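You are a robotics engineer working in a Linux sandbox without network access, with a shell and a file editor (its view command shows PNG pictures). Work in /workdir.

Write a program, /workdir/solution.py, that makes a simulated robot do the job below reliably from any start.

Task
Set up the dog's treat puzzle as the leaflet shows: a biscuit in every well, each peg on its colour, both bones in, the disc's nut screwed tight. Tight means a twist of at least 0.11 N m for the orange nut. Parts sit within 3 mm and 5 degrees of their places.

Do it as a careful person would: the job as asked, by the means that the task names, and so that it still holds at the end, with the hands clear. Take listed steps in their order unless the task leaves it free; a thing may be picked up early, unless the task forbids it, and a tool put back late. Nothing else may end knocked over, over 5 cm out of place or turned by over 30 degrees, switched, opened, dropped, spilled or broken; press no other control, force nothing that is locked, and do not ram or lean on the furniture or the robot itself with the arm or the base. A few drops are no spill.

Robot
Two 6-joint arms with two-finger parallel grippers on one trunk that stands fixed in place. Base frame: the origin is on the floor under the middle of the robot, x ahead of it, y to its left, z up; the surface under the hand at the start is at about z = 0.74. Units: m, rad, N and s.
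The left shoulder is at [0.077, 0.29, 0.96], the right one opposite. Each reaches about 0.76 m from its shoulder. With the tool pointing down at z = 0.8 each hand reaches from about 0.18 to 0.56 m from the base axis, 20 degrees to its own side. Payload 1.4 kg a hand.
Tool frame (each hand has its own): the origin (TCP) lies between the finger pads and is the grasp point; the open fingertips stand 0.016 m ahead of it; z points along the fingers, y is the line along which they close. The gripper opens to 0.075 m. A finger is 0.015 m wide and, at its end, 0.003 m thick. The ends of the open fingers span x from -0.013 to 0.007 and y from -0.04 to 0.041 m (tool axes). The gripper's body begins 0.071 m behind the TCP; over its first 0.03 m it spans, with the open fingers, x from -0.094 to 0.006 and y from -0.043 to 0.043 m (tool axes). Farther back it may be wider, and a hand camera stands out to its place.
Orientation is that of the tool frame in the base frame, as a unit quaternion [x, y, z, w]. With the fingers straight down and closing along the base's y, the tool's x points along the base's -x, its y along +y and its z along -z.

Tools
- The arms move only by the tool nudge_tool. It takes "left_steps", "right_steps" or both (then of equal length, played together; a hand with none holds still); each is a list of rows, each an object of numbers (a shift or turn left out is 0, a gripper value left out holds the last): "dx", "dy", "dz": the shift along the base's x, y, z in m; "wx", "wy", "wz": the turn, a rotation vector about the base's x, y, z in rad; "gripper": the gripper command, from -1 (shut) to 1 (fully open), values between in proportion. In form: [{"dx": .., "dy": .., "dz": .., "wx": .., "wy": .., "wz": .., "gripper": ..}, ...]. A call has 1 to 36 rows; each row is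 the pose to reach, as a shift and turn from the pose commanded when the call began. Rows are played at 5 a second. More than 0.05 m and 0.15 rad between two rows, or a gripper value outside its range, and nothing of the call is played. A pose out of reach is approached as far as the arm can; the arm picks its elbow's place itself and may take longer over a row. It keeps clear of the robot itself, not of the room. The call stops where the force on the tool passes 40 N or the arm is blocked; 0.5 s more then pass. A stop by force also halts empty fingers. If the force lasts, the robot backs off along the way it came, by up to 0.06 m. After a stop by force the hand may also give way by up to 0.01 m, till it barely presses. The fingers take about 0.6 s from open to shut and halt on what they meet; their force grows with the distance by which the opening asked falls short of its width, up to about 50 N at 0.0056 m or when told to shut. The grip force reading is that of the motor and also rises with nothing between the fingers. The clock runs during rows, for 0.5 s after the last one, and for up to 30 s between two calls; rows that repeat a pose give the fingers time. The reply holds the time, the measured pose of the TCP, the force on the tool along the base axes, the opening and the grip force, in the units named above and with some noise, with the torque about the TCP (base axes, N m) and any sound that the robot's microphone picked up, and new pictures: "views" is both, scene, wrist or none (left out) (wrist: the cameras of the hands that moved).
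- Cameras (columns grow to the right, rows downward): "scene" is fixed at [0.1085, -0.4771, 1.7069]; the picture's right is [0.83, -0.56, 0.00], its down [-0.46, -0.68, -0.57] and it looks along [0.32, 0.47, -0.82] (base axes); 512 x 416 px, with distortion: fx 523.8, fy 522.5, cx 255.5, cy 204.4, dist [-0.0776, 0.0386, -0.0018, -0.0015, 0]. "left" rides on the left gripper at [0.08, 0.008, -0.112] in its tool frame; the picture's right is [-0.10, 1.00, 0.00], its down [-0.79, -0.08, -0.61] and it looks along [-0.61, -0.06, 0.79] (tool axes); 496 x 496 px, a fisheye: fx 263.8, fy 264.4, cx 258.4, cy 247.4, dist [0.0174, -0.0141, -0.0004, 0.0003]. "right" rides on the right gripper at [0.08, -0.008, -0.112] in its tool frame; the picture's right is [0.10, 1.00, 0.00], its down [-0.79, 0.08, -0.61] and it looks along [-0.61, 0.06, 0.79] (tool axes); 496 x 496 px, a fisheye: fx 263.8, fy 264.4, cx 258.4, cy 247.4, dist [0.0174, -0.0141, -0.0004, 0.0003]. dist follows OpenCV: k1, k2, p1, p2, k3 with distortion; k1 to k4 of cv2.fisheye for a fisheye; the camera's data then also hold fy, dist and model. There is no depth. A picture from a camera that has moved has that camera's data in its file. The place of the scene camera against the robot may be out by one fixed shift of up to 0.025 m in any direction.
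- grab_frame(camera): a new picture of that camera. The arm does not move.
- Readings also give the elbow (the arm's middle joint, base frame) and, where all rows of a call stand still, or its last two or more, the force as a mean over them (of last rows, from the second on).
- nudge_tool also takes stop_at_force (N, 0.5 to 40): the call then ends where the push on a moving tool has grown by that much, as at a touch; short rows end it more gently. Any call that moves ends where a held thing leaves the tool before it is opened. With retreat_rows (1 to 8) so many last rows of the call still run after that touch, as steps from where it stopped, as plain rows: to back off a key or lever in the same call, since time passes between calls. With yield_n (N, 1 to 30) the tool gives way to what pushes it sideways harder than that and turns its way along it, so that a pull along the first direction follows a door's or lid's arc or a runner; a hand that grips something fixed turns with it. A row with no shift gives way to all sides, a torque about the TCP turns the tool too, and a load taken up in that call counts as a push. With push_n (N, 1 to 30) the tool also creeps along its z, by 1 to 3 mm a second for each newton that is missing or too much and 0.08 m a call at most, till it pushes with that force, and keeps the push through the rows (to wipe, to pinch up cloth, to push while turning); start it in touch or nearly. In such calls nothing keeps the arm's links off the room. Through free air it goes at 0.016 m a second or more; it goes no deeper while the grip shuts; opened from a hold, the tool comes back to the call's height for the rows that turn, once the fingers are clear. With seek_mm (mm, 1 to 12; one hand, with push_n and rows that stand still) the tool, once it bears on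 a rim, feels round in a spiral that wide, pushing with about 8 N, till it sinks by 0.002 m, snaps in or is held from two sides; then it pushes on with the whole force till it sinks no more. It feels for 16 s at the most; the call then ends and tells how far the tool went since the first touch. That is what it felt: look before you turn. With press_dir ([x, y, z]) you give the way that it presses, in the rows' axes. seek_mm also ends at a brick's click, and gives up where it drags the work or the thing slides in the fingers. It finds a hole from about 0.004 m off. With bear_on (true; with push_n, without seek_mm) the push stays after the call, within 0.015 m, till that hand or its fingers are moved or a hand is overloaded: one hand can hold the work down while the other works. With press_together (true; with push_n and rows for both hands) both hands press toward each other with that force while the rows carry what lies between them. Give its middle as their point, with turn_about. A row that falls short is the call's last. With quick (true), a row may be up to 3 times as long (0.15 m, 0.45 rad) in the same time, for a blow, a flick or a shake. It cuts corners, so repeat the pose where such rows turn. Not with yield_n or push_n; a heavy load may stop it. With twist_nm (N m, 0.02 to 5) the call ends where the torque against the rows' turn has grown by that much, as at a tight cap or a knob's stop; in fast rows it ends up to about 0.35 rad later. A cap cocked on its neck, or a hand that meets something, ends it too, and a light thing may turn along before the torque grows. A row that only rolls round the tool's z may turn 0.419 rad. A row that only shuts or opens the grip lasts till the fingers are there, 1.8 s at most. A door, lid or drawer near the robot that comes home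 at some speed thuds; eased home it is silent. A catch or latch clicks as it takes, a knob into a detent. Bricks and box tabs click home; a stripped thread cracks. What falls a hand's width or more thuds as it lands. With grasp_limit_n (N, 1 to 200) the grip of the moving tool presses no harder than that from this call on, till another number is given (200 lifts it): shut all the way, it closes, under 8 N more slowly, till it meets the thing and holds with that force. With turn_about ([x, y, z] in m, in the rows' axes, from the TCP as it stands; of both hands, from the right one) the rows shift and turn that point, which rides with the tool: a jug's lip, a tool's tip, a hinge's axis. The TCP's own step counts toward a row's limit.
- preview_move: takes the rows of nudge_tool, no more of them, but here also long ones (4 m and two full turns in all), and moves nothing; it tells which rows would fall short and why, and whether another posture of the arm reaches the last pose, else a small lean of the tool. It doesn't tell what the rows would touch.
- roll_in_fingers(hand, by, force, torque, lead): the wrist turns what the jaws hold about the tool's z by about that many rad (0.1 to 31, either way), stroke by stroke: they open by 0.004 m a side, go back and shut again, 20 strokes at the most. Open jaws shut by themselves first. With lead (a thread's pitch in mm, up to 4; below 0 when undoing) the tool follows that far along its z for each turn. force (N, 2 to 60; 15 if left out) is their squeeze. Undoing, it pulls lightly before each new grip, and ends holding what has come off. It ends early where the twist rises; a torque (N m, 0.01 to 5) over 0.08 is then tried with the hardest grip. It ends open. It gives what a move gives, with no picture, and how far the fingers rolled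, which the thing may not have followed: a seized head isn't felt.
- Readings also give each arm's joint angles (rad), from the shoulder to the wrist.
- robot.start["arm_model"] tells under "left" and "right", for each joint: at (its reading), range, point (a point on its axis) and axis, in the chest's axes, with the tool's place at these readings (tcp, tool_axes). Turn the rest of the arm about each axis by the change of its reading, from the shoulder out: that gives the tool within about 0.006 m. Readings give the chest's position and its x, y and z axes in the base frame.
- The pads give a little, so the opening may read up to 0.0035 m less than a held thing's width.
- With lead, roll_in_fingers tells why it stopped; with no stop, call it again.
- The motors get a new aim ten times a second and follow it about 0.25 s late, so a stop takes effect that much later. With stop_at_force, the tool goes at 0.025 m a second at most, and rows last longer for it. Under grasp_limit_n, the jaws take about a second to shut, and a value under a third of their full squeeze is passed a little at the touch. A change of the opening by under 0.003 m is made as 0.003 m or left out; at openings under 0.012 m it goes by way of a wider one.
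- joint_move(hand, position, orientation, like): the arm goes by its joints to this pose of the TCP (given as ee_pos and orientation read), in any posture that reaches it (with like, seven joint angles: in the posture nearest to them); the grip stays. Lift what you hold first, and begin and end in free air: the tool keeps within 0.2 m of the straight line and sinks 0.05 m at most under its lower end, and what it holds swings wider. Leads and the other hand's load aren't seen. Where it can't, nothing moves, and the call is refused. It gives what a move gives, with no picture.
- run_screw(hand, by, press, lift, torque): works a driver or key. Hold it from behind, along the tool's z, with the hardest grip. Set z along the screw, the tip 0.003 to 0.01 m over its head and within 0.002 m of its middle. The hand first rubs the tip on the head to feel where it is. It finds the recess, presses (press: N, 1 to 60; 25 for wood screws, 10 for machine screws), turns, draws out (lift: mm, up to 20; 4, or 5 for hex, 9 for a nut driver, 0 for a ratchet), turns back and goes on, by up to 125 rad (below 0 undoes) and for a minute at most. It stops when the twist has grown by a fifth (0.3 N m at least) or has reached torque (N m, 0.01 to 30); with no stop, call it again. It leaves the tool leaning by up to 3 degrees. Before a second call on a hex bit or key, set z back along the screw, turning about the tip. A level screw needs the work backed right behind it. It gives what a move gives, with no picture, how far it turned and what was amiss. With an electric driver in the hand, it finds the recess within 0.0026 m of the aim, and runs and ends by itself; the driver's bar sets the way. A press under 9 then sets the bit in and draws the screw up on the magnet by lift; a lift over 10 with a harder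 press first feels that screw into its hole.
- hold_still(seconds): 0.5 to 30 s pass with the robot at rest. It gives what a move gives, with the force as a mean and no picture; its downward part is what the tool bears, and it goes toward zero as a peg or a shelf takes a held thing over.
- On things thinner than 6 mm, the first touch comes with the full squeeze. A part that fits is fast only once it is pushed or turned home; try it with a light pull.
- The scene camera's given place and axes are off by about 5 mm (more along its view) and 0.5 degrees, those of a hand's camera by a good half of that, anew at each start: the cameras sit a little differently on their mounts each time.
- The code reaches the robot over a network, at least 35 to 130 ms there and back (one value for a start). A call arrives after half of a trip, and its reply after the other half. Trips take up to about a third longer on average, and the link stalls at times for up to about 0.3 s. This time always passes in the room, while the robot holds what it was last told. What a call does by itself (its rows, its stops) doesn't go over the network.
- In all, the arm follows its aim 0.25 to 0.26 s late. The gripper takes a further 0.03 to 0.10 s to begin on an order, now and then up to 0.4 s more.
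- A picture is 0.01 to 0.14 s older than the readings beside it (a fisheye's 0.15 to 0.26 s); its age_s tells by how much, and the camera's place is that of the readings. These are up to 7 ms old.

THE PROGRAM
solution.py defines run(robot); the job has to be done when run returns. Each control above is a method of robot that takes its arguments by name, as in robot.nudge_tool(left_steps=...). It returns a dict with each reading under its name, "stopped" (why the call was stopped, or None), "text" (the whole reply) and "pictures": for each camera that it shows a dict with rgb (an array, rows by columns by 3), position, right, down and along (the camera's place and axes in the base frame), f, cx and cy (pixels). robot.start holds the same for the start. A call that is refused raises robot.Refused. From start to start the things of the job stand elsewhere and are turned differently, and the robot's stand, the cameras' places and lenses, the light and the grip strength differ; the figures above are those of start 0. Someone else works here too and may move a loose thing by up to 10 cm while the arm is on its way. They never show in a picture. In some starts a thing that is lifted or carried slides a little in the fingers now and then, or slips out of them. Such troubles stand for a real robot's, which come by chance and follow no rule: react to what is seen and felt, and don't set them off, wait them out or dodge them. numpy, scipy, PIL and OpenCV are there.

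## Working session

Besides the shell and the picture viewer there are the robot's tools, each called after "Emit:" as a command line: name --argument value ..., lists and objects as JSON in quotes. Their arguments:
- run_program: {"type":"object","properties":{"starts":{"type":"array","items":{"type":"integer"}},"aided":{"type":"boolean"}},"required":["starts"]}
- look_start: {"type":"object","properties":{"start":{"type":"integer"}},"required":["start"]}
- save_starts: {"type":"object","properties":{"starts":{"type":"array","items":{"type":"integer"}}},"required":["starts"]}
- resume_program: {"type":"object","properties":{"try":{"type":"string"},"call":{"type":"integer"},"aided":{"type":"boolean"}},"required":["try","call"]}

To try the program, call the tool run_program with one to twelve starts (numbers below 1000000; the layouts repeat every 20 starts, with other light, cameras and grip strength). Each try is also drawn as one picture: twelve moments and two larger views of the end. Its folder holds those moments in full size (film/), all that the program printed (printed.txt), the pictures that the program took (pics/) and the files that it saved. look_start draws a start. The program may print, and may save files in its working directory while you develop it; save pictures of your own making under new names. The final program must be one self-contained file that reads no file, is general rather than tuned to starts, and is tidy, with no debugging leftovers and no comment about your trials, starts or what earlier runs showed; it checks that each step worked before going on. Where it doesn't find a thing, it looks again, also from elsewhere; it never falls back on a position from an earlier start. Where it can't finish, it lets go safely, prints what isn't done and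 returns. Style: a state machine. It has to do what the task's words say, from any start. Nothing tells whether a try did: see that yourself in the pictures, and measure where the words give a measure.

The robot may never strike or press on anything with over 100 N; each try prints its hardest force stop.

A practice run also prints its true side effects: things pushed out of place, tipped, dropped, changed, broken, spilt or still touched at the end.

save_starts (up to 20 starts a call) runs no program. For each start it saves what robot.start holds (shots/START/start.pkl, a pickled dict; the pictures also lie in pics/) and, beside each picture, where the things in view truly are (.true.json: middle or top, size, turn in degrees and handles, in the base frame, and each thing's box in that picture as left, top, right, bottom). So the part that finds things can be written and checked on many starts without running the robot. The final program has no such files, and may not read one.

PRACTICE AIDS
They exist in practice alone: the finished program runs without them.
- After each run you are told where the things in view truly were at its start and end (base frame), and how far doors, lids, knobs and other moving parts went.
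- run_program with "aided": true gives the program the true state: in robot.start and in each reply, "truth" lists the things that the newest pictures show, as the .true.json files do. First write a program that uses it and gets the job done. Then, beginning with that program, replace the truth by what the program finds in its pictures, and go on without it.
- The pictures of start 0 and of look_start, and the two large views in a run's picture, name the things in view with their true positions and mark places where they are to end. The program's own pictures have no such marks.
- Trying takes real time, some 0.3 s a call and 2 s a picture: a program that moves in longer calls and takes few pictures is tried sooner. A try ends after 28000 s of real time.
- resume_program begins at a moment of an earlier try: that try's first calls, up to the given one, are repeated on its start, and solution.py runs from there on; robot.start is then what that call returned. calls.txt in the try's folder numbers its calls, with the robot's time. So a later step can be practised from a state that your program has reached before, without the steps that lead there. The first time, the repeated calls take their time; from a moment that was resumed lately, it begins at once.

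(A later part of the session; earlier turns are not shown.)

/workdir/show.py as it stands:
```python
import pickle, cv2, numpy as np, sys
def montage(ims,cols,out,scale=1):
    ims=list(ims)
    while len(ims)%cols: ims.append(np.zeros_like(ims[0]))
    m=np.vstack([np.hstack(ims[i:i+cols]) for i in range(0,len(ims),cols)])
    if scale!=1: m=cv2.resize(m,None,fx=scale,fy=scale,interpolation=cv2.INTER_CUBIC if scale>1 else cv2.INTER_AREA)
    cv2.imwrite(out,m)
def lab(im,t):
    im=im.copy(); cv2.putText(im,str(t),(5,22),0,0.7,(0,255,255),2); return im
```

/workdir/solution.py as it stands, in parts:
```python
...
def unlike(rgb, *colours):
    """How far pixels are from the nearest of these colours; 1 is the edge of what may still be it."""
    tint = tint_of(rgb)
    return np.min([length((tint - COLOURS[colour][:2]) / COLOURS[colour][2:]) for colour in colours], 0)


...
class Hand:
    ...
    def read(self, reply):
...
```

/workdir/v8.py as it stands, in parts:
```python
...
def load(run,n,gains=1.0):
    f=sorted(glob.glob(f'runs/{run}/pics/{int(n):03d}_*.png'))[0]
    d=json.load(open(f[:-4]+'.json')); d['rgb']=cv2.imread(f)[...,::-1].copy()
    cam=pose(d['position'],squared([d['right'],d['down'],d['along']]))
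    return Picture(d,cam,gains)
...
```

```bash
cd /workdir; ls runs/042_start66; cut -c1-170 runs/042_start66/trace.txt | head -120
```

```text
calls.txt
film
film.png
log.pkl
pics
printed.txt
snaps.pkl
solution.py
trace.txt
3 state  [] CALIBRATE
6 board  [534.3, 78.5, 777.1] 0.93 379 False
40 board  [538.7, 74.5, 771.5] 0.98 414 False
known [('bone', [0.669, -0.214, 0.742], 0)]
70 state  [] PEGS
119 plan red peg [407.4, 254.6, 746.0] left [-43.0, 68.0, 0.0, 22.0, -21.0]
123 settle  [1.7, 1.1, 1.8, -1.7, -9.9, 5.0] 1
126 take red peg [2.4, -2.8, -1.8, 89.5, 48.6, -17.6] 0.62
127 settle  [-0.1, -1.1, 0.1, 11.9, 4.8, -7.7] 1
128 width red peg [46.0]
131 fits red peg [] 0.86 49 0.76 48
131 load red peg [-3.5, -0.0, 33.0] 0.37
134 fits red peg [] 0.62 58 0.59 52
134 load red peg [-3.6, -0.1, 33.1] 0.47
149 tip red peg [310.7, -199.7, 741.5] right [112.0, 68.0, 0.0, 42.0, 0.0]
154 settle  [-0.6, -1.3, 1.2, -3.4, -4.5, 0.2] 1
157 take red peg [-0.9, -0.9, -1.6, 9.5, 10.4, -10.6] 0.85
157 settle  [-0.9, -0.9, -1.6, 9.5, 10.4, -10.6] 0
158 width red peg [46.0]
161 fits red peg [] 0.79 92 0.72 84
161 load red peg [24.4, 0.2, 16.2] 0.57
164 fits red peg [] 0.97 117 0.97 117
164 load red peg [24.6, 0.2, 15.2] 73.95
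179 plan red peg [301.3, -184.3, 742.7] left [-64.0, 56.0, 0.0, 18.0, 49.0]
184 settle  [-1.9, 0.3, -3.2, 0.5, 3.9, -4.4] 1
187 take red peg [-1.5, -0.2, -5.1, 9.9, 4.7, -4.3] 0.95
189 settle  [-0.0, 0.8, 0.1, 0.9, 0.4, -3.1] 2
190 width red peg [32.4]
193 fits red peg [] 0.99 102 0.98 102
193 load red peg [8.8, -0.1, 40.9] 0.9
196 fits red peg [] 0.86 70 0.87 69
196 load red peg [8.9, 0.0, 40.7] 0.56
200 fits red peg [] 0.9 60 0.87 60
200 load red peg [9.0, 0.2, 40.3] 0.52
200 bring red peg [0.8, 0.7, 0.7, -7.6, -5.0, 5.7] [-0.9 -0.1 -3. ]
203 fits red peg [] 0.93 25 0.93 26
203 load red peg [8.9, 0.4, 40.2] 0.42
203 sink red peg [-0.0, 0.3, 1.1, -6.7, -3.1, 4.1] [0.68, 0.2, 3.0]
209 sits red peg [-1.2, -0.3, -0.4, 1.2, -1.7, 0.1] (0.93, 41)
209 state  [] PEGS
209 state  [] BONES
209 plan bone [645.6, -141.4, 742.7] right [12.0, 42.0, 0.0, 34.0, -12.0]
215 settle  [-0.1, 1.1, 1.7, 1.5, 0.4, 2.5] 2
218 take bone [-2.8, 1.0, -9.4, -3.0, 13.8, 3.2] 0.87
221 settle  [-1.0, 0.8, -0.3, 0.7, -0.3, -1.1] 3
223 take bone [-1.1, 1.0, 0.0, 4.8, -2.3, -0.3] 0.76
223 settle  [-1.1, 1.0, 0.0, 4.8, -2.3, -0.3] 0
224 width bone [13.6]
227 fits bone [] 0.84 137 0.72 125
227 load bone [7.9, 0.2, 24.9] 0.89
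230 fits bone [] 0.91 147 0.91 146
230 load bone [8.0, 0.1, 25.0] 1.21
234 fits bone [] 0.95 155 0.94 153
234 load bone [7.7, 0.1, 25.3] 0.76
234 bring bone [2.3, 0.1, 3.2, 5.8, -12.0, -9.2] [-1.   0.3 -3.1]
238 fits bone [] 0.93 149 0.93 149
238 load bone [7.8, 0.1, 25.4] 0.55
238 bring bone [-0.7, -1.4, -1.8, -2.8, 9.1, 0.9] [ 1.   0.4 -0.2]
242 fits bone [] 0.91 146 0.91 145
242 load bone [7.8, 0.1, 25.4] 0.13
242 bring bone [0.6, -0.8, -1.2, -2.1, 1.1, 0.4] [ 0.6 -0.4 -1.1]
245 fits bone [] 0.95 155 0.95 155
245 load bone [7.8, 0.3, 25.3] 0.6
245 sink bone [-2.1, -2.2, -5.7, -10.5, -1.2, -4.9] [-2.13, -1.08, 2.74]
245 slide bone [-2.1, -2.2, -5.7, -10.5, -1.2, -4.9] [0. 0.] [-2.13, -1.08, 2.74]
246 slide bone [-1.9, -1.9, -5.1, -17.9, 12.6, -3.5] [-2.1 -2.2] [0.1, -0.4, 2.3]
247 slide bone [-2.1, -1.4, -5.0, -23.7, 22.8, -2.7] [-4.1 -4.1] [-4.1, -1.8, 3.0]
248 slide bone [-2.1, -1.5, -5.4, -28.5, 29.0, -1.2] [-6.2 -5.5] [1.4, 2.1, 1.6]
252 fits bone [] 0.97 122 0.98 121
252 load bone [7.7, 0.2, 25.7] 0.92
252 sink bone [-2.5, -0.0, -0.1, -16.0, 1.9, 4.2] [-2.23, -1.38, 1.5]
258 sits bone [0.9, -0.3, -0.2, -4.3, 0.2, -8.0] (0.95, 149)
258 state  [] BONES
258 plan bone [657.8, -223.3, 749.6] right [12.0, 42.0, 0.0, 32.0, -12.0]
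263 settle  [-1.3, -0.8, 0.2, -5.9, 3.5, 3.6] 2
266 take bone [-0.9, -1.2, -0.7, -4.0, -2.6, 0.9] 0.9
266 settle  [-0.9, -1.2, -0.7, -4.0, -2.6, 0.9] 0
267 width bone [13.6]
270 fits bone [] 0.87 138 0.87 139
270 load bone [6.9, 0.2, 24.9] 0.94
Setback at both bones in: stopped in row 9 (right hand): the held thing left the tool; the commanded pose is now the measured one
283 state  [] BONES
286 sits bone [] None
289 sits bone [] None
292 sits bone [] None
295 sits bone [] None
295 plan bone [594.3, -150.5, 746.0] right [6.0, 42.0, 0.0, 22.0, -6.0]
300 settle  [-0.3, -0.1, 1.5, -3.7, -4.7, 3.8] 2
303 take bone [-1.8, -2.0, -2.4, -0.4, 2.0, 4.2] 0.92
304 settle  [0.9, -0.9, 1.9, 1.6, -5.2, 4.7] 1
305 width bone [13.6]
308 fits bone [] 0.96 142 0.95 140
308 load bone [3.7, 0.4, 25.2] 0.85
311 fits bone [] 0.92 135 0.92 134
311 load bone [3.5, 0.2, 25.1] 0.43
315 fits bone [] 0.97 146 0.98 147
315 load bone [3.7, 0.3, 25.6] 0.48
315 bring bone [-0.4, -2.1, -2.2, 3.2, -7.8, -0.6] [-0.3  2.5 -0.4]
319 fits bone [] 0.99 147 0.99 147
319 load bone [3.6, 0.1, 25.6] 0.74
319 bring bone [2.8, 1.7, 2.7, 8.2, -10.1, 7.4] [-0.6  0.5 -2.4]
323 fits bone [] 0.99 145 0.99 145
323 load bone [3.7, 0.2, 25.5] 0.36
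323 bring bone [0.7, 0.3, 1.5, -0.6, 6.3, 2.7] [ 0.7  1.4 -1. ]
326 fits bone [] 0.97 145 0.96 145
326 load bone [3.4, 0.2, 25.8] 0.3
326 sink bone [-1.2, -0.4, -4.6, -3.7, 3.7, 1.7] [-0.47, 0.23, 3.06]
326 slide bone [-1.2, -0.4, -4.6, -3.7, 3.7, 1.7] [0. 0.] [-0.47, 0.23, 3.06]
327 slide bone [-1.3, -0.6, -4.0, -7.5, 11.2, 1.2] [-1.2 -0.4] [1.1, 0.3, 1.4]
328 slide bone [-1.2, -1.0, -4.3, -11.9, 15.9, 0.7] [-2.5 -1. ] [2.7, 1.9, 3.1]
329 slide bone [-1.2, -0.8, -4.3, -13.6, 19.5, 0.9] [-3.8 -2. ] [2.4, 1.3, 1.8]
333 fits bone [] 0.99 142 0.99 150
333 load bone [3.6, 0.1, 25.9] 0.66
333 sink bone [-1.4, -0.4, -4.0, -11.1, -2.9, 1.2] [-1.55, -1.13, 2.25]
333 slide bone [-1.4, -0.4, -4.0, -11.1, -2.9, 1.2] [0. 0.] [-1.55, -1.13, 2.25]
334 slide bone [-2.1, -0.5, -4.0, -12.7, 14.5, 1.1] [-1.4 -0.4] [1.0, 1.2, 2.4]
335 slide bone [-2.0, -0.7, -4.4, -14.9, 20.9, 0.6] [-3.5 -0.8] [1.9, -0.1, 2.5]
336 slide bone [-1.9, -0.8, -4.7, -17.8, 27.8, 0.3] [-5.6 -1.6] [1.5, 0.3, 2.6]
341 fits bone [] 0.98 121 1.0 153
341 load bone [4.6, 0.3, 25.5] 1.27
```

View /workdir/runs/042_start66/film.png

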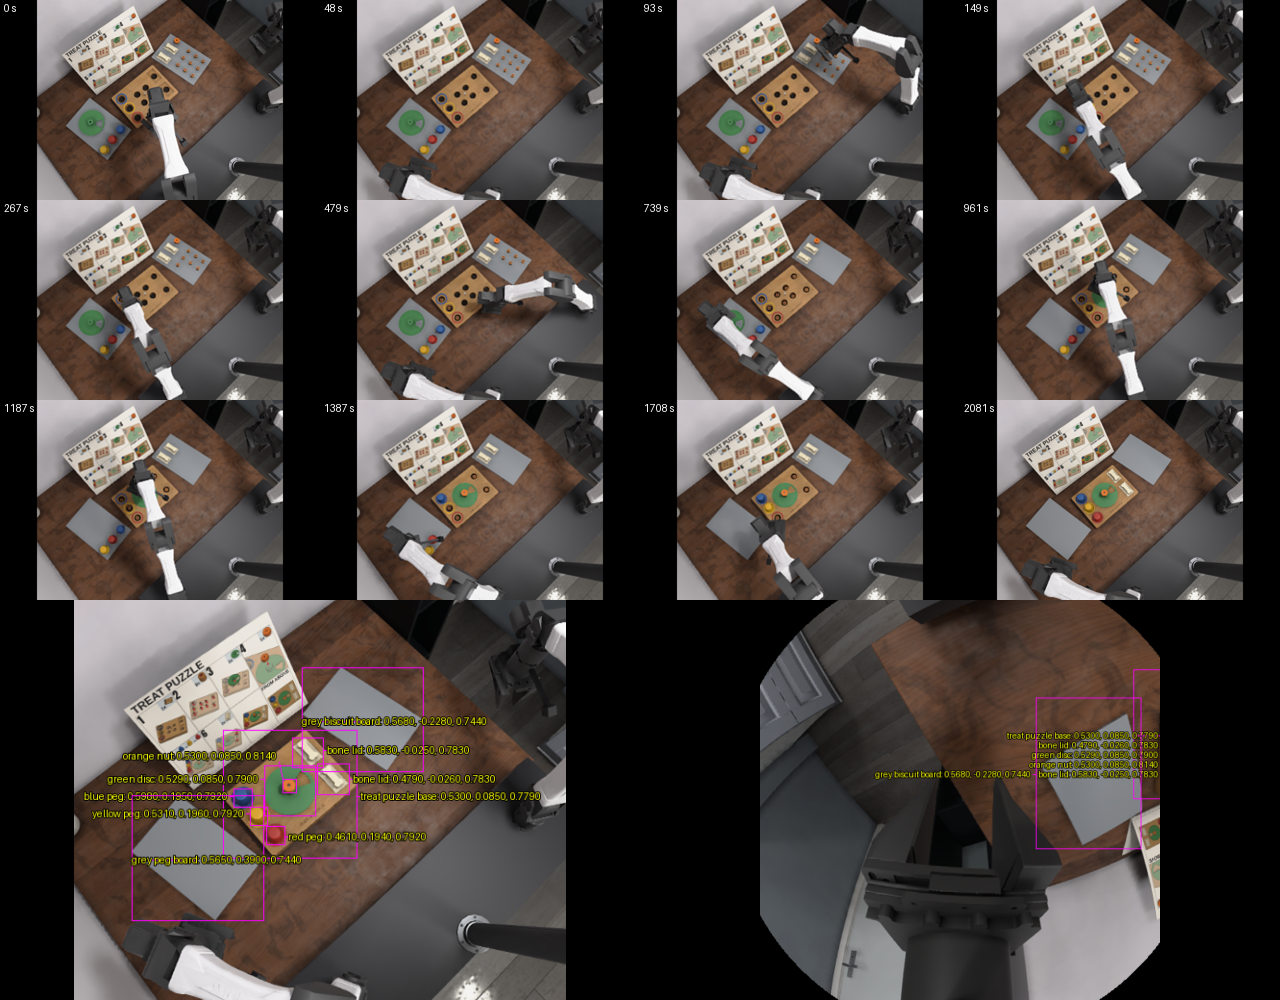

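```bash
cd /workdir; python3 mk_final.py; cp solution.py bak/final_043.py; cp -r src bak/src_043; md5sum solution.py; grep -n "trace\|pickle\|open(\|b64" solution.py | head; diff bak/final_040.py solution.py | head -300
```

```text
2124 lines
82c4645c929e5d89c9fb4c8c192c0290  solution.py
514c514
<     """A round thing on its side, with its top toward x."""
---
>     """A round thing on its side, with its top toward x. A top that is narrower than the foot dips."""
516,518c516,518
<     def __init__(self, upright):
<         self.upright = upright
<         self.frame = pose((-upright.height / 2, 0, upright.radius), rotation([0, np.pi / 2, 0]))
---
>     def __init__(self, upright, dip=0.0):
>         self.upright, axes = upright, rotation([0, np.pi / 2 + dip, 0])
>         self.frame = pose((-axes[0] @ upright.middle, 0, -(upright.points @ axes[2]).min()), axes)
558a559
> LYING_PEGS = {colour: LyingShape(peg, dip=13.7 * DEG) for colour, peg in PEGS.items()}
906a908
> MOST_LEAN = 28 * DEG
933c935,936
<     return turned(shape, spot) + fallen * turned(shape, spot, lean=15 * DEG, step=45)
---
>     lying = turned(LYING_PEGS[colour], LYING_PEGS[colour].middle, step=30) if colour in PEGS else []
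>     return turned(shape, spot) + fallen * (turned(shape, spot, lean=15 * DEG, step=45) + lying)
1142c1145
<         if fit.count < 14 or fit.share < (0.55 - 0.18 * faint if known else 0.75):
---
>         if fit.count < 14 or fit.share < (0.55 - 0.18 * faint if known else 0.75) or lean_of(fit.pose) > MOST_LEAN:
1267a1271
> TIPPING = 75 * DEG
1276c1280,1281
<          **{peg: Hold(33.5 * MM, 56 * MM, 27 * MM, 20) for peg in PEGS.values()}}
---
>          **{peg: Hold(33.5 * MM, 56 * MM, 27 * MM, 20) for peg in PEGS.values()},
>          **{peg: Hold(45.2 * MM, 68 * MM, 15 * MM, 20) for peg in LYING_PEGS.values()}}
1305c1310,1311
<     axes = tool_axes(heading - yaw_of(frame), tilt)
---
>     turn = heading - yaw_of(frame)
>     axes = tool_axes(turn, tilt)
1306a1313,1315
>     if shape in LYING_PEGS.values():
>         # It is held across its foot or by its ends, with the fingertips past its axis.
>         tip = [-12 * MM * np.cos(turn) ** 2, 0, HOLDS[shape].height] + 8 * MM * (UP + axes[:, 2])
1316a1326,1332
> def tipped(peg):
>     """The pose of a lying peg once its top is raised so far that it will drop onto its foot."""
>     foot, middle = peg.pose[:3, 3], peg.shape.middle
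>     frame = level(foot, yaw_of(peg.pose)) @ pose(middle, rotation([0, -TIPPING, 0])) @ pose(-middle)
>     return raised(frame, foot[2] - carried(frame, peg.shape.points)[:, 2].min())
> 
> 
1444,1447c1460,1462
<     def taking(self, thing, heading, tilt, righting):
<         """The cost of taking a thing this way, and the way. The opening is narrow where there is little room."""
<         frame, hold = righted(thing, heading) if righting else thing.pose, HOLDS[thing.shape]
<         cost = self.grip_cost(thing, frame, heading, tilt, self.rise(thing)) + 20 * righting
---
>     def taking(self, thing, frame, heading, tilt):
>         """The cost of taking a thing at this pose, and the opening, which is narrow where there is little room."""
>         cost, hold = self.grip_cost(thing, frame, heading, tilt, self.rise(thing)), HOLDS[thing.shape]
1450a1466
>         lowest = min(carried(tool, body.points)[:, 2].min() for body in (HAND_BODY, CAMERA_BODY))
1452c1468
<             room = self.scene.room(hand_shape(opening), tool, but=thing)
---
>             room = min(self.scene.room(hand_shape(opening), tool, thing), lowest - self.scene.table - MAT_THICK * MM)
1454,1455c1470,1471
<                 return cost + extra + 3 * max(8 - room / MM, 0), heading, opening, righting
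<         return np.inf, heading, hold.opening, righting
---
>                 return cost + extra + 3 * max(8 - room / MM, 0), opening
>         return np.inf, hold.opening
1457,1458c1473,1474
<     def headings(self, shape, frame):
<         """A bone is held across its shaft, a lying biscuit by its ends or sides, the other parts any way round."""
---
>     def square_to(self, frame, turn=0.0):
>         """The heading along a thing's length, turned by so much, that is nearest to the arm's own."""
1460,1463c1476,1484
<         turns = {BONE: [0], LYING_BISCUIT: [0, 90]}.get(shape)
<         if turns:
<             return [bearing + wrapped(yaw_of(frame) + turn * DEG - bearing, np.pi) for turn in turns]
<         return bearing + np.array([0, 20, -20, 40, -40, 60, -60, 80, -80]) * DEG
---
>         return bearing + wrapped(yaw_of(frame) + turn - bearing, np.pi)
> 
>     def headings(self, thing):
>         """A bone is held across its shaft, a lying part by its sides or ends, the other parts any way round."""
>         if thing.shape is BONE:
>             return [self.square_to(thing.pose)]
>         if isinstance(thing.shape, LyingShape):
>             return [self.square_to(thing.pose), self.square_to(thing.pose, 90 * DEG)]
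>         return self.hand.heading_to(thing.pose[:3, 3]) + np.array([0, 20, -20, 40, -40, 60, -60, 80, -80]) * DEG
1467,1469c1488,1491
<         heading = self.headings(BONE, goal)[0] if thing.shape is BONE else self.hand.heading_to(goal[:3, 3])
<         rightings = [False, True] if lean_of(thing.pose) > 7 * DEG else [False]
<         ways, plans = self.headings(thing.shape, thing.pose), []
---
>         heading = self.square_to(goal) if thing.shape is BONE else self.hand.heading_to(goal[:3, 3])
>         ways, plans = [(way, False) for way in self.headings(thing)], []
>         if lean_of(thing.pose) > 7 * DEG:
>             ways += [(way, True) for way, _ in ways]
1474,1476c1496,1497
<             if giving < np.inf:
<                 taking, way, *manner = min(self.taking(thing, way, tilt, righting)
<                                            for way in ways for righting in rightings)
---
>             for way, righting in ways if giving < np.inf else ():
>                 taking, opening = self.taking(thing, righted(thing, way) if righting else thing.pose, way, tilt)
1478c1499,1509
<                     plans.append(Plan(tilt / DEG + taking + giving, way, *manner, tilt, heading + swing - way))
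---
>                     cost = tilt / DEG + taking + giving + 20 * righting
>                     plans.append(Plan(cost, way, opening, righting, tilt, heading + swing - way))
>         return min(plans, default=None)
> 
>     def plan_tipping(self, peg):
>         """The easiest way to take a lying peg with the hand so far over that it can tip the peg up, or None."""
>         heading, plans = self.square_to(peg.pose), []
>         for tilt in np.arange(0, 11, 2) * DEG - np.cos(heading - yaw_of(peg.pose)) * TIPPING / 2:
>             (taking, opening), (giving, _) = (self.taking(peg, at, heading, tilt) for at in (peg.pose, tipped(peg)))
>             if taking + giving < np.inf:
>                 plans.append(Plan(taking + giving, heading, opening, False, tilt, 0.0))
1511c1542
<         period = {BONE: np.pi, LYING_BISCUIT: np.pi}.get(shape)
---
>         period = np.pi if shape is BONE or isinstance(shape, LyingShape) else None
1639a1671,1681
>     def tip_up(self, peg, plan):
>         """Lifts a lying peg, turns it up with the wrist and lets it drop onto its foot."""
>         spot = Thing(peg.shape, peg.pose)
>         self.take(peg, spot, plan)
>         self.set_down(Thing(peg.shape, tipped(spot)))
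> 
>     def search_round(self, point, shape):
>         """Looks from several sides for a part that may have fallen here."""
>         for picture in self.views_of(point, SEARCHING_VIEWS):
>             self.scene.take_stock(picture, shape)
> 
1744a1787
> TIPPING_ROOM = 110 * MM
1816,1817c1859
<                 for picture in worker.views_of(worker.hand.tool[:3, 3], SEARCHING_VIEWS):
<                     scene.take_stock(picture, self.sought)
---
>                 worker.search_round(worker.hand.tool[:3, 3], self.sought)
1843,1844c1885,1886
<     def free_spot(self, thing):
<         """A place on the table between the arms with room round it."""
---
>     def free_spot(self, thing, room=35 * MM):
>         """A place on the table between the arms with this much room round it, or else with the most."""
1846c1888,1893
<         return Thing(thing.shape, max(spots, key=lambda spot: min(self.scene.room(thing.shape, spot, thing), 35 * MM)))
---
>         return Thing(thing.shape, max(spots, key=lambda spot: min(self.scene.room(thing.shape, spot, thing), room)))
> 
>     def best_hand(self, thing, planning):
>         """The cheaper of the plans that the two workers make, with its worker and the thing; or None."""
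>         options = [(planning(worker), worker, thing) for worker in self.workers]
>         return min((option for option in options if option[0]), key=lambda option: option[0].cost, default=None)
1849c1896
<         """The best plan for bringing a loose part to the goal, with its worker and part. Those on the base go first."""
---
>         """The best plan for bringing a loose part to the goal. Parts that lie on the base go first."""
1854,1857c1901,1903
<             options = [(worker.plan(thing, goal.pose, rise, swing), worker, thing) for worker in self.workers]
<             options = [option for option in options if option[0]]
<             if options:
<                 return min(options, key=lambda option: option[0].cost)
---
>             option = self.best_hand(thing, lambda worker: worker.plan(thing, goal.pose, rise, swing))
>             if option:
>                 return option
1862a1909,1910
>         if self.toppled(goal.shape):
>             self.stand_up(goal.shape)
1865,1866c1913
<             spot = self.free_spot(goal)
<             self.pick(self.easiest(spot, HOVER), spot).set_down(spot)
---
>             self.relay(self.free_spot(goal))
1869a1917,1919
>     def relay(self, spot):
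>         self.pick(self.easiest(spot, HOVER), spot).set_down(spot)
> 
1874a1925,1926
>         if thing.shape is not goal.shape and thing.shape in LYING_PEGS.values():
>             raise Setback(f"the {goal.shape.name} has toppled")
1876a1929,1947
> 
>     def toppled(self, shape):
>         return next((thing for thing in self.find(shape) if thing.shape in LYING_PEGS.values()), None)
> 
>     def stand_up(self, shape):
>         """Sets a toppled peg on its foot. Where there is no room for that, it is first laid down in the open."""
>         for _ in range(4):
>             peg = self.toppled(shape)
>             if not peg:
>                 return
>             option = self.best_hand(peg, lambda worker: worker.plan_tipping(peg))
>             if option and not self.scene.on_board(peg.middle):
>                 plan, worker, _ = option
>                 self.use(worker).tip_up(peg, plan)
>             else:
>                 self.relay(self.free_spot(peg, TIPPING_ROOM))
>             self.scene.forget(*self.scene.loose(shape))
>             self.worker.search_round(self.worker.hand.tool[:3, 3], shape)
>         raise Setback(f"the {shape.name} does not stand up")
```

Emit:
run_program --starts '[67,68,69,70,71,72,73,74,75,76,77,78]'

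```text
start 67: the program ran to its end; ended at 1470 s after 850 calls; force stops 0; side effects: none; picture: runs/043_start67/film.png
truly, at the start (base frame, m): treat puzzle base middle [0.53, 0.085, 0.779], turned -90.0 degrees; dog biscuit middle [0.443, -0.196, 0.757], turned -166.0 degrees; dog biscuit middle [0.457, -0.25, 0.757], turned -126.0 degrees; dog biscuit middle [0.471, -0.304, 0.757], turned -86.0 degrees; dog biscuit middle [0.495, -0.185, 0.757], turned -46.0 degrees; dog biscuit middle [0.509, -0.24, 0.757], turned -6.0 degrees; dog biscuit middle [0.523, -0.294, 0.757], turned 34.0 degrees; dog biscuit middle [0.547, -0.175, 0.757], turned 74.0 degrees; dog biscuit middle [0.561, -0.229, 0.757], turned 114.0 degrees; dog biscuit middle [0.575, -0.284, 0.757], turned 154.0 degrees; red peg middle [0.462, 0.368, 0.769], turned -168.0 degrees; yellow peg middle [0.449, 0.433, 0.769], turned -168.0 degrees; blue peg middle [0.476, 0.303, 0.769], turned -168.0 degrees; bone lid middle [0.636, -0.142, 0.76], turned -76.0 degrees; bone lid middle [0.654, -0.215, 0.76], turned -76.0 degrees; green disc middle [0.609, 0.399, 0.761], turned -138.0 degrees
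truly, at the end (base frame, m): treat puzzle base middle [0.53, 0.085, 0.779], turned -90.0 degrees; red peg middle [0.462, 0.195, 0.792], turned 168.0 degrees; yellow peg middle [0.531, 0.194, 0.792], turned 160.0 degrees; blue peg middle [0.599, 0.194, 0.792], turned -179.0 degrees; bone lid middle [0.582, -0.025, 0.783], turned -90.0 degrees; bone lid middle [0.479, -0.025, 0.783], turned -90.0 degrees; green disc middle [0.53, 0.084, 0.79], turned -91.0 degrees; orange nut middle [0.53, 0.085, 0.814], turned -53.0 degrees; grey peg board middle [0.565, 0.39, 0.744], turned -78.0 degrees; grey biscuit board middle [0.569, -0.223, 0.744], turned -76.0 degrees

start 68: the program ran to its end; ended at 1415 s after 833 calls; force stops 0; side effects: none; picture: runs/043_start68/film.png
truly, at the start (base frame, m): treat puzzle base middle [0.53, 0.085, 0.779], turned -90.0 degrees; dog biscuit middle [0.44, -0.187, 0.757], turned -168.0 degrees; dog biscuit middle [0.452, -0.242, 0.757], turned -128.0 degrees; dog biscuit middle [0.464, -0.297, 0.757], turned -88.0 degrees; dog biscuit middle [0.493, -0.179, 0.757], turned -48.0 degrees; dog biscuit middle [0.504, -0.234, 0.757], turned -8.0 degrees; dog biscuit middle [0.516, -0.289, 0.757], turned 32.0 degrees; dog biscuit middle [0.545, -0.171, 0.757], turned 72.0 degrees; dog biscuit middle [0.557, -0.226, 0.757], turned 112.0 degrees; dog biscuit middle [0.569, -0.281, 0.757], turned 152.0 degrees; red peg middle [0.462, 0.368, 0.769], turned -168.0 degrees; yellow peg middle [0.449, 0.433, 0.769], turned -168.0 degrees; blue peg middle [0.476, 0.303, 0.769], turned -168.0 degrees; bone lid middle [0.635, -0.142, 0.76], turned -78.0 degrees; bone lid middle [0.651, -0.215, 0.76], turned -78.0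 degrees; green disc middle [0.609, 0.399, 0.761], turned -138.0 degrees
truly, at the end (base frame, m): treat puzzle base middle [0.53, 0.085, 0.779], turned -90.0 degrees; red peg middle [0.462, 0.195, 0.792], turned 168.0 degrees; yellow peg middle [0.53, 0.194, 0.792], turned 161.0 degrees; blue peg middle [0.599, 0.194, 0.792], turned -180.0 degrees; bone lid middle [0.582, -0.025, 0.783], turned -90.0 degrees; bone lid middle [0.477, -0.025, 0.783], turned -90.0 degrees; green disc middle [0.529, 0.084, 0.79], turned -90.0 degrees; orange nut middle [0.53, 0.085, 0.814], turned -57.0 degrees; grey peg board middle [0.565, 0.39, 0.744], turned -78.0 degrees; grey biscuit board middle [0.565, -0.22, 0.744], turned -78.0 degrees

start 69: the program ran to its end; ended at 1544 s after 912 calls; force stops 0; side effects: none; picture: runs/043_start69/film.png
truly, at the start (base frame, m): treat puzzle base middle [0.53, 0.085, 0.779], turned -90.0 degrees; dog biscuit middle [0.44, -0.187, 0.757], turned -168.0 degrees; dog biscuit middle [0.452, -0.242, 0.757], turned -128.0 degrees; dog biscuit middle [0.464, -0.297, 0.757], turned -88.0 degrees; dog biscuit middle [0.493, -0.179, 0.757], turned -48.0 degrees; dog biscuit middle [0.504, -0.234, 0.757], turned -8.0 degrees; dog biscuit middle [0.516, -0.289, 0.757], turned 32.0 degrees; dog biscuit middle [0.545, -0.171, 0.757], turned 72.0 degrees; dog biscuit middle [0.557, -0.226, 0.757], turned 112.0 degrees; dog biscuit middle [0.569, -0.281, 0.757], turned 152.0 degrees; red peg middle [0.462, 0.369, 0.769], turned -167.0 degrees; yellow peg middle [0.447, 0.434, 0.769], turned -167.0 degrees; blue peg middle [0.476, 0.305, 0.769], turned -167.0 degrees; bone lid middle [0.635, -0.142, 0.76],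 turned -78.0 degrees; bone lid middle [0.651, -0.215, 0.76], turned -78.0 degrees; green disc middle [0.608, 0.403, 0.761], turned -137.0 degrees
truly, at the end (base frame, m): treat puzzle base middle [0.53, 0.085, 0.779], turned -90.0 degrees; red peg middle [0.462, 0.194, 0.792], turned 169.0 degrees; yellow peg middle [0.531, 0.194, 0.792], turned 149.0 degrees; blue peg middle [0.599, 0.194, 0.792], turned -179.0 degrees; bone lid middle [0.582, -0.026, 0.783], turned -90.0 degrees; bone lid middle [0.479, -0.026, 0.783], turned -90.0 degrees; green disc middle [0.53, 0.084, 0.79], turned -91.0 degrees; orange nut middle [0.53, 0.085, 0.814], turned -76.0 degrees; grey peg board middle [0.564, 0.393, 0.744], turned -77.0 degrees; grey biscuit board middle [0.565, -0.22, 0.744], turned -78.0 degrees
Setback at each peg on its colour: stopped in row 7 (left hand): the held thing left the tool; the commanded pose is now the measured one

start 70: the program ran to its end; ended at 1440 s after 877 calls; force stops 0; side effects: none; picture: runs/043_start70/film.png
truly, at the start (base frame, m): treat puzzle base middle [0.53, 0.085, 0.779], turned -90.0 degrees; dog biscuit middle [0.439, -0.212, 0.757], turned -174.0 degrees; dog biscuit middle [0.445, -0.268, 0.757], turned -134.0 degrees; dog biscuit middle [0.451, -0.323, 0.757], turned -94.0 degrees; dog biscuit middle [0.492, -0.209, 0.757], turned -54.0 degrees; dog biscuit middle [0.498, -0.265, 0.757], turned -14.0 degrees; dog biscuit middle [0.504, -0.32, 0.757], turned 26.0 degrees; dog biscuit middle [0.545, -0.206, 0.757], turned 66.0 degrees; dog biscuit middle [0.551, -0.262, 0.757], turned 106.0 degrees; dog biscuit middle [0.557, -0.318, 0.757], turned 146.0 degrees; red peg middle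 [0.462, 0.368, 0.769], turned -168.0 degrees; yellow peg middle [0.449, 0.433, 0.769], turned -168.0 degrees; blue peg middle [0.476, 0.303, 0.769], turned -168.0 degrees; bone lid middle [0.638, -0.186, 0.76], turned -84.0 degrees; bone lid middle [0.646, -0.261, 0.76], turned -84.0 degrees; green disc middle [0.609, 0.399, 0.761], turned -138.0 degrees
truly, at the end (base frame, m): treat puzzle base middle [0.53, 0.085, 0.779], turned -90.0 degrees; red peg middle [0.462, 0.195, 0.792], turned 168.0 degrees; yellow peg middle [0.53, 0.194, 0.792], turned 161.0 degrees; blue peg middle [0.598, 0.195, 0.792], turned -180.0 degrees; bone lid middle [0.582, -0.025, 0.783], turned -89.0 degrees; bone lid middle [0.477, -0.025, 0.783], turned -90.0 degrees; green disc middle [0.53, 0.084, 0.79], turned -91.0 degrees; orange nut middle [0.53, 0.085, 0.814], turned -79.0 degrees; grey peg board middle [0.565, 0.39, 0.744], turned -78.0 degrees; grey biscuit board middle [0.56, -0.257, 0.744], turned -84.0 degrees

start 71: the program ran to its end; ended at 1391 s after 809 calls; force stops 0; side effects: none; picture: runs/043_start71/film.png
truly, at the start (base frame, m): treat puzzle base middle [0.53, 0.085, 0.779], turned -90.0 degrees; dog biscuit middle [0.436, -0.209, 0.757], turned -163.0 degrees; dog biscuit middle [0.452, -0.263, 0.757], turned -123.0 degrees; dog biscuit middle [0.468, -0.316, 0.757], turned -83.0 degrees; dog biscuit middle [0.488, -0.197, 0.757], turned -43.0 degrees; dog biscuit middle [0.504, -0.251, 0.757], turned -3.0 degrees; dog biscuit middle [0.52, -0.304, 0.757], turned 37.0 degrees; dog biscuit middle [0.539, -0.185, 0.757], turned 77.0 degrees; dog biscuit middle [0.555, -0.238, 0.757], turned 117.0 degrees; dog biscuit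 middle [0.571, -0.292, 0.757], turned 157.0 degrees; red peg middle [0.458, 0.409, 0.769], turned -176.0 degrees; yellow peg middle [0.454, 0.474, 0.769], turned -176.0 degrees; blue peg middle [0.462, 0.343, 0.769], turned -176.0 degrees; bone lid middle [0.627, -0.148, 0.76], turned -73.0 degrees; bone lid middle [0.648, -0.22, 0.76], turned -73.0 degrees; green disc middle [0.608, 0.418, 0.761], turned -146.0 degrees
truly, at the end (base frame, m): treat puzzle base middle [0.53, 0.085, 0.779], turned -90.0 degrees; red peg middle [0.462, 0.195, 0.792], turned 154.0 degrees; yellow peg middle [0.53, 0.194, 0.792], turned 147.0 degrees; blue peg middle [0.599, 0.195, 0.792], turned 167.0 degrees; bone lid middle [0.581, -0.025, 0.783], turned -90.0 degrees; bone lid middle [0.479, -0.024, 0.783], turned -90.0 degrees; green disc middle [0.53, 0.084, 0.79], turned -89.0 degrees; orange nut middle [0.53, 0.085, 0.814], turned -71.0 degrees; grey peg board middle [0.563, 0.415, 0.744], turned -86.0 degrees; grey biscuit board middle [0.563, -0.232, 0.744], turned -73.0 degrees

start 72: the program ran to its end; ended at 1476 s after 844 calls; force stops 0; side effects: none; picture: runs/043_start72/film.png
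truly, at the start (base frame, m): treat puzzle base middle [0.53, 0.085, 0.779], turned -90.0 degrees; dog biscuit middle [0.434, -0.215, 0.757], turned -168.0 degrees; dog biscuit middle [0.445, -0.27, 0.757], turned -128.0 degrees; dog biscuit middle [0.457, -0.325, 0.757], turned -88.0 degrees; dog biscuit middle [0.486, -0.207, 0.757], turned -48.0 degrees; dog biscuit middle [0.498, -0.262, 0.757], turned -8.0 degrees; dog biscuit middle [0.509, -0.317, 0.757], turned 32.0 degrees; dog biscuit middle [0.539, -0.199, 0.757], turned 72.0 degrees; dog biscuit middle [0.55, -0.254, 0.757], turned 112.0 degrees; dog biscuit middle [0.562, -0.309, 0.757], turned 152.0 degrees; red peg middle [0.465, 0.394, 0.769], turned -168.0 degrees; yellow peg middle [0.45, 0.458, 0.769], turned -168.0 degrees; blue peg middle [0.479, 0.329, 0.769], turned -168.0 degrees; bone lid middle [0.628, -0.17, 0.76], turned -78.0 degrees; bone lid middle [0.644, -0.243, 0.76], turned -78.0 degrees; green disc middle [0.611, 0.426, 0.761], turned -138.0 degrees
truly, at the end (base frame, m): treat puzzle base middle [0.53, 0.085, 0.779], turned -90.0 degrees; red peg middle [0.461, 0.195, 0.792], turned 165.0 degrees; yellow peg middle [0.531, 0.195, 0.792], turned 158.0 degrees; blue peg middle [0.598, 0.194, 0.792], turned 178.0 degrees; bone lid middle [0.582, -0.025, 0.783], turned -90.0 degrees; bone lid middle [0.477, -0.024, 0.783], turned -90.0 degrees; green disc middle [0.53, 0.085, 0.79], turned -91.0 degrees; orange nut middle [0.53, 0.085, 0.814], turned -74.0 degrees; grey peg board middle [0.567, 0.416, 0.744], turned -78.0 degrees; grey biscuit board middle [0.558, -0.248, 0.744], turned -78.0 degrees

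start 73: the program ran to its end; ended at 1501 s after 888 calls; force stops 0; side effects: none; picture: runs/043_start73/film.png
truly, at the start (base frame, m): treat puzzle base middle [0.53, 0.085, 0.779], turned -90.0 degrees; dog biscuit middle [0.435, -0.208, 0.757], turned -170.0 degrees; dog biscuit middle [0.445, -0.263, 0.757], turned -130.0 degrees; dog biscuit middle [0.455, -0.318, 0.757], turned -90.0 degrees; dog biscuit middle [0.488, -0.201, 0.757], turned -50.0 degrees; dog biscuit middle [0.498, -0.256, 0.757], turned -10.0 degrees; dog biscuit middle [0.508, -0.311, 0.757], turned 30.0 degrees; dog biscuit middle [0.54, -0.195, 0.757], turned 70.0 degrees; dog biscuit middle [0.55, -0.25, 0.757], turned 110.0 degrees; dog biscuit middle [0.56, -0.305, 0.757], turned 150.0 degrees; red peg middle [0.462, 0.379, 0.769], turned -167.0 degrees; yellow peg middle [0.447, 0.443, 0.769], turned -167.0 degrees; blue peg middle [0.477, 0.314, 0.769], turned -167.0 degrees; bone lid middle [0.631, -0.168, 0.76], turned -80.0 degrees; bone lid middle [0.644, -0.242, 0.76], turned -80.0 degrees; green disc middle [0.608, 0.413, 0.761], turned -137.0 degrees
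truly, at the end (base frame, m): treat puzzle base middle [0.53, 0.085, 0.779], turned -90.0 degrees; red peg middle [0.462, 0.195, 0.792], turned 168.0 degrees; yellow peg middle [0.531, 0.195, 0.792], turned 160.0 degrees; blue peg middle [0.599, 0.194, 0.792], turned -180.0 degrees; bone lid middle [0.582, -0.025, 0.783], turned -90.0 degrees; bone lid middle [0.479, -0.025, 0.783], turned -90.0 degrees; green disc middle [0.53, 0.085, 0.79], turned -91.0 degrees; orange nut middle [0.53, 0.085, 0.814], turned -83.0 degrees; grey peg board middle [0.564, 0.403, 0.744], turned -77.0 degrees; grey biscuit board middle [0.558, -0.244, 0.744], turned -80.0 degrees

start 74: the program ran to its end; ended at 1315 s after 783 calls; force stops 0; side effects: none; picture: runs/043_start74/film.png
truly, at the start (base frame, m): treat puzzle base middle [0.53, 0.085, 0.779], turned -90.0 degrees; dog biscuit middle [0.44, -0.19, 0.757], turned -168.0 degrees; dog biscuit middle [0.452, -0.245, 0.757], turned -128.0 degrees; dog biscuit middle [0.463, -0.3, 0.757], turned -88.0 degrees; dog biscuit middle [0.493, -0.182, 0.757], turned -48.0 degrees; dog biscuit middle [0.504, -0.237, 0.757], turned -8.0 degrees; dog biscuit middle [0.516, -0.292, 0.757], turned 32.0 degrees; dog biscuit middle [0.545, -0.174, 0.757], turned 72.0 degrees; dog biscuit middle [0.557, -0.229, 0.757], turned 112.0 degrees; dog biscuit middle [0.568, -0.284, 0.757], turned 152.0 degrees; red peg middle [0.461, 0.397, 0.769], turned -168.0 degrees; yellow peg middle [0.447, 0.461, 0.769], turned -168.0 degrees; blue peg middle [0.474, 0.332, 0.769], turned -168.0 degrees; bone lid middle [0.635, -0.145, 0.76], turned -78.0 degrees; bone lid middle [0.65, -0.219, 0.76], turned -78.0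 degrees; green disc middle [0.607, 0.429, 0.761], turned -138.0 degrees
truly, at the end (base frame, m): treat puzzle base middle [0.53, 0.085, 0.779], turned -90.0 degrees; red peg middle [0.461, 0.195, 0.792], turned 164.0 degrees; yellow peg middle [0.53, 0.194, 0.792], turned 157.0 degrees; blue peg middle [0.598, 0.195, 0.792], turned 177.0 degrees; bone lid middle [0.583, -0.025, 0.783], turned -90.0 degrees; bone lid middle [0.477, -0.024, 0.783], turned -90.0 degrees; green disc middle [0.53, 0.086, 0.79], turned -88.0 degrees; orange nut middle [0.53, 0.085, 0.814], turned -82.0 degrees; grey peg board middle [0.563, 0.419, 0.744], turned -78.0 degrees; grey biscuit board middle [0.565, -0.223, 0.744], turned -78.0 degrees

start 75: the program ran to its end; ended at 1531 s after 886 calls; force stops 0; side effects: none; picture: runs/043_start75/film.png
truly, at the start (base frame, m): treat puzzle base middle [0.53, 0.085, 0.779], turned -90.0 degrees; dog biscuit middle [0.44, -0.203, 0.757], turned -166.0 degrees; dog biscuit middle [0.453, -0.257, 0.757], turned -126.0 degrees; dog biscuit middle [0.466, -0.312, 0.757], turned -86.0 degrees; dog biscuit middle [0.493, -0.193, 0.757], turned -46.0 degrees; dog biscuit middle [0.506, -0.248, 0.757], turned -6.0 degrees; dog biscuit middle [0.519, -0.302, 0.757], turned 34.0 degrees; dog biscuit middle [0.545, -0.184, 0.757], turned 74.0 degrees; dog biscuit middle [0.558, -0.238, 0.757], turned 114.0 degrees; dog biscuit middle [0.571, -0.293, 0.757], turned 154.0 degrees; red peg middle [0.463, 0.382, 0.769], turned -170.0 degrees; yellow peg middle [0.452, 0.448, 0.769], turned -170.0 degrees; blue peg middle [0.474, 0.317, 0.769], turned -170.0 degrees; bone lid middle [0.634, -0.152, 0.76],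 turned -76.0 degrees; bone lid middle [0.651, -0.225, 0.76], turned -76.0 degrees; green disc middle [0.611, 0.408, 0.761], turned -140.0 degrees
truly, at the end (base frame, m): treat puzzle base middle [0.53, 0.085, 0.779], turned -90.0 degrees; red peg middle [0.462, 0.194, 0.792], turned 164.0 degrees; yellow peg middle [0.53, 0.196, 0.792], turned 157.0 degrees; blue peg middle [0.598, 0.194, 0.792], turned 176.0 degrees; bone lid middle [0.582, -0.024, 0.783], turned -90.0 degrees; bone lid middle [0.479, -0.025, 0.783], turned -90.0 degrees; green disc middle [0.53, 0.084, 0.79], turned -91.0 degrees; orange nut middle [0.53, 0.085, 0.814], turned -73.0 degrees; grey peg board middle [0.566, 0.4, 0.744], turned -80.0 degrees; grey biscuit board middle [0.566, -0.232, 0.744], turned -76.0 degrees

start 76: the program ran to its end; ended at 1466 s after 859 calls; force stops 0; side effects: none; picture: runs/043_start76/film.png
truly, at the start (base frame, m): treat puzzle base middle [0.53, 0.085, 0.779], turned -90.0 degrees; dog biscuit middle [0.44, -0.187, 0.757], turned -168.0 degrees; dog biscuit middle [0.452, -0.242, 0.757], turned -128.0 degrees; dog biscuit middle [0.464, -0.297, 0.757], turned -88.0 degrees; dog biscuit middle [0.493, -0.179, 0.757], turned -48.0 degrees; dog biscuit middle [0.504, -0.234, 0.757], turned -8.0 degrees; dog biscuit middle [0.516, -0.289, 0.757], turned 32.0 degrees; dog biscuit middle [0.545, -0.171, 0.757], turned 72.0 degrees; dog biscuit middle [0.557, -0.226, 0.757], turned 112.0 degrees; dog biscuit middle [0.569, -0.281, 0.757], turned 152.0 degrees; red peg middle [0.462, 0.368, 0.769], turned -168.0 degrees; yellow peg middle [0.449, 0.433, 0.769], turned -168.0 degrees; blue peg middle [0.476, 0.303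, 0.769], turned -168.0 degrees; bone lid middle [0.635, -0.142, 0.76], turned -78.0 degrees; bone lid middle [0.651, -0.215, 0.76], turned -78.0 degrees; green disc middle [0.609, 0.399, 0.761], turned -138.0 degrees
truly, at the end (base frame, m): treat puzzle base middle [0.53, 0.085, 0.779], turned -90.0 degrees; red peg middle [0.462, 0.194, 0.792], turned 168.0 degrees; yellow peg middle [0.531, 0.195, 0.792], turned 161.0 degrees; blue peg middle [0.599, 0.194, 0.792], turned -180.0 degrees; bone lid middle [0.583, -0.026, 0.783], turned -90.0 degrees; bone lid middle [0.479, -0.025, 0.783], turned -90.0 degrees; green disc middle [0.529, 0.084, 0.79], turned -92.0 degrees; orange nut middle [0.53, 0.085, 0.814], turned -74.0 degrees; grey peg board middle [0.565, 0.39, 0.744], turned -78.0 degrees; grey biscuit board middle [0.565, -0.22, 0.744], turned -78.0 degrees

start 77: the program ran to its end; ended at 1337 s after 783 calls; force stops 0; side effects: none; picture: runs/043_start77/film.png
truly, at the start (base frame, m): treat puzzle base middle [0.53, 0.085, 0.779], turned -90.0 degrees; dog biscuit middle [0.439, -0.181, 0.757], turned -173.0 degrees; dog biscuit middle [0.445, -0.237, 0.757], turned -133.0 degrees; dog biscuit middle [0.452, -0.292, 0.757], turned -93.0 degrees; dog biscuit middle [0.492, -0.178, 0.757], turned -53.0 degrees; dog biscuit middle [0.498, -0.233, 0.757], turned -13.0 degrees; dog biscuit middle [0.505, -0.289, 0.757], turned 27.0 degrees; dog biscuit middle [0.544, -0.174, 0.757], turned 67.0 degrees; dog biscuit middle [0.551, -0.229, 0.757], turned 107.0 degrees; dog biscuit middle [0.558, -0.285, 0.757], turned 147.0 degrees; red peg middle [0.462, 0.368, 0.769], turned -168.0 degrees; yellow peg middle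 [0.449, 0.433, 0.769], turned -168.0 degrees; blue peg middle [0.476, 0.303, 0.769], turned -168.0 degrees; bone lid middle [0.636, -0.152, 0.76], turned -83.0 degrees; bone lid middle [0.646, -0.227, 0.76], turned -83.0 degrees; green disc middle [0.609, 0.399, 0.761], turned -138.0 degrees
truly, at the end (base frame, m): treat puzzle base middle [0.53, 0.085, 0.779], turned -90.0 degrees; red peg middle [0.462, 0.194, 0.792], turned 168.0 degrees; yellow peg middle [0.531, 0.195, 0.792], turned 161.0 degrees; blue peg middle [0.599, 0.195, 0.792], turned -179.0 degrees; bone lid middle [0.583, -0.025, 0.783], turned -89.0 degrees; bone lid middle [0.478, -0.025, 0.783], turned -90.0 degrees; green disc middle [0.531, 0.085, 0.79], turned -91.0 degrees; orange nut middle [0.53, 0.085, 0.814], turned -81.0 degrees; grey peg board middle [0.565, 0.39, 0.744], turned -78.0 degrees; grey biscuit board middle [0.56, -0.224, 0.744], turned -83.0 degrees

start 78: the program ran to its end; ended at 1453 s after 814 calls; force stops 0; side effects: none; picture: runs/043_start78/film.png
truly, at the start (base frame, m): treat puzzle base middle [0.53, 0.085, 0.779], turned -90.0 degrees; dog biscuit middle [0.44, -0.187, 0.757], turned -168.0 degrees; dog biscuit middle [0.452, -0.242, 0.757], turned -128.0 degrees; dog biscuit middle [0.464, -0.297, 0.757], turned -88.0 degrees; dog biscuit middle [0.493, -0.179, 0.757], turned -48.0 degrees; dog biscuit middle [0.504, -0.234, 0.757], turned -8.0 degrees; dog biscuit middle [0.516, -0.289, 0.757], turned 32.0 degrees; dog biscuit middle [0.545, -0.171, 0.757], turned 72.0 degrees; dog biscuit middle [0.557, -0.226, 0.757], turned 112.0 degrees; dog biscuit middle [0.569, -0.281, 0.757], turned 152.0 degrees; red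 peg middle [0.462, 0.368, 0.769], turned -168.0 degrees; yellow peg middle [0.449, 0.433, 0.769], turned -168.0 degrees; blue peg middle [0.476, 0.303, 0.769], turned -168.0 degrees; bone lid middle [0.635, -0.142, 0.76], turned -78.0 degrees; bone lid middle [0.651, -0.215, 0.76], turned -78.0 degrees; green disc middle [0.609, 0.399, 0.761], turned -138.0 degrees
truly, at the end (base frame, m): treat puzzle base middle [0.53, 0.085, 0.779], turned -90.0 degrees; red peg middle [0.462, 0.194, 0.792], turned 168.0 degrees; yellow peg middle [0.53, 0.195, 0.792], turned 162.0 degrees; blue peg middle [0.597, 0.194, 0.792], turned -180.0 degrees; bone lid middle [0.581, -0.026, 0.783], turned -90.0 degrees; bone lid middle [0.478, -0.026, 0.783], turned -90.0 degrees; green disc middle [0.53, 0.084, 0.79], turned -92.0 degrees; orange nut middle [0.53, 0.085, 0.814], turned -77.0 degrees; grey peg board middle [0.565, 0.39, 0.744], turned -78.0 degrees; grey biscuit board middle [0.565, -0.22, 0.744], turned -78.0 degrees
Setback at a biscuit in every well: the biscuit is not where it was
```

```bash
cd /workdir; cat > v16.py <<'EOF'
exec(open('v8.py').read().split("if __name__")[0])
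ims=[]
for s in range(67,79):
    run=f'043_start{s}'; files=sorted(glob.glob(f'runs/{run}/pics/*.png'),key=lambda f:int(f.split('/')[-1].split('_')[0]))
    files=[f for f in files if 'scene' not in f]
    first=None
    for i,f in enumerate(files):
        if i<40: continue
        rgb=cv2.imread(f)[::4,::4,::-1].astype(float)
        if np.mean((unlike(rgb,'green')<1.3)&(rgb.mean(-1)>25))>0.06: first=i; break
    for f in files[first-1::-1]:
        d=json.load(open(f[:-4]+'.json'))
        p=np.array(d['position']); a=np.array(d['along'])
        if abs(p[1]-0.085)<0.16 and p[2]>0.95: break
    im=cv2.imread(f)[0:330,40:456]
    ims.append(lab(cv2.resize((255*(im/255)**0.75).astype(np.uint8),(520,412),interpolation=cv2.INTER_CUBIC),f'{s} '+f.split('/')[-1]))
montage(ims,3,'tmp/a.png')
EOF
python3 v16.py; md5sum solution.py bak/final_043.py runs/043_start78/solution.py; cat runs/043_start*/printed.txt
```

```text
82c4645c929e5d89c9fb4c8c192c0290  solution.py
82c4645c929e5d89c9fb4c8c192c0290  bak/final_043.py
82c4645c929e5d89c9fb4c8c192c0290  runs/043_start78/solution.py
Setback at each peg on its colour: stopped in row 7 (left hand): the held thing left the tool; the commanded pose is now the measured one
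Setback at a biscuit in every well: the biscuit is not where it was
```

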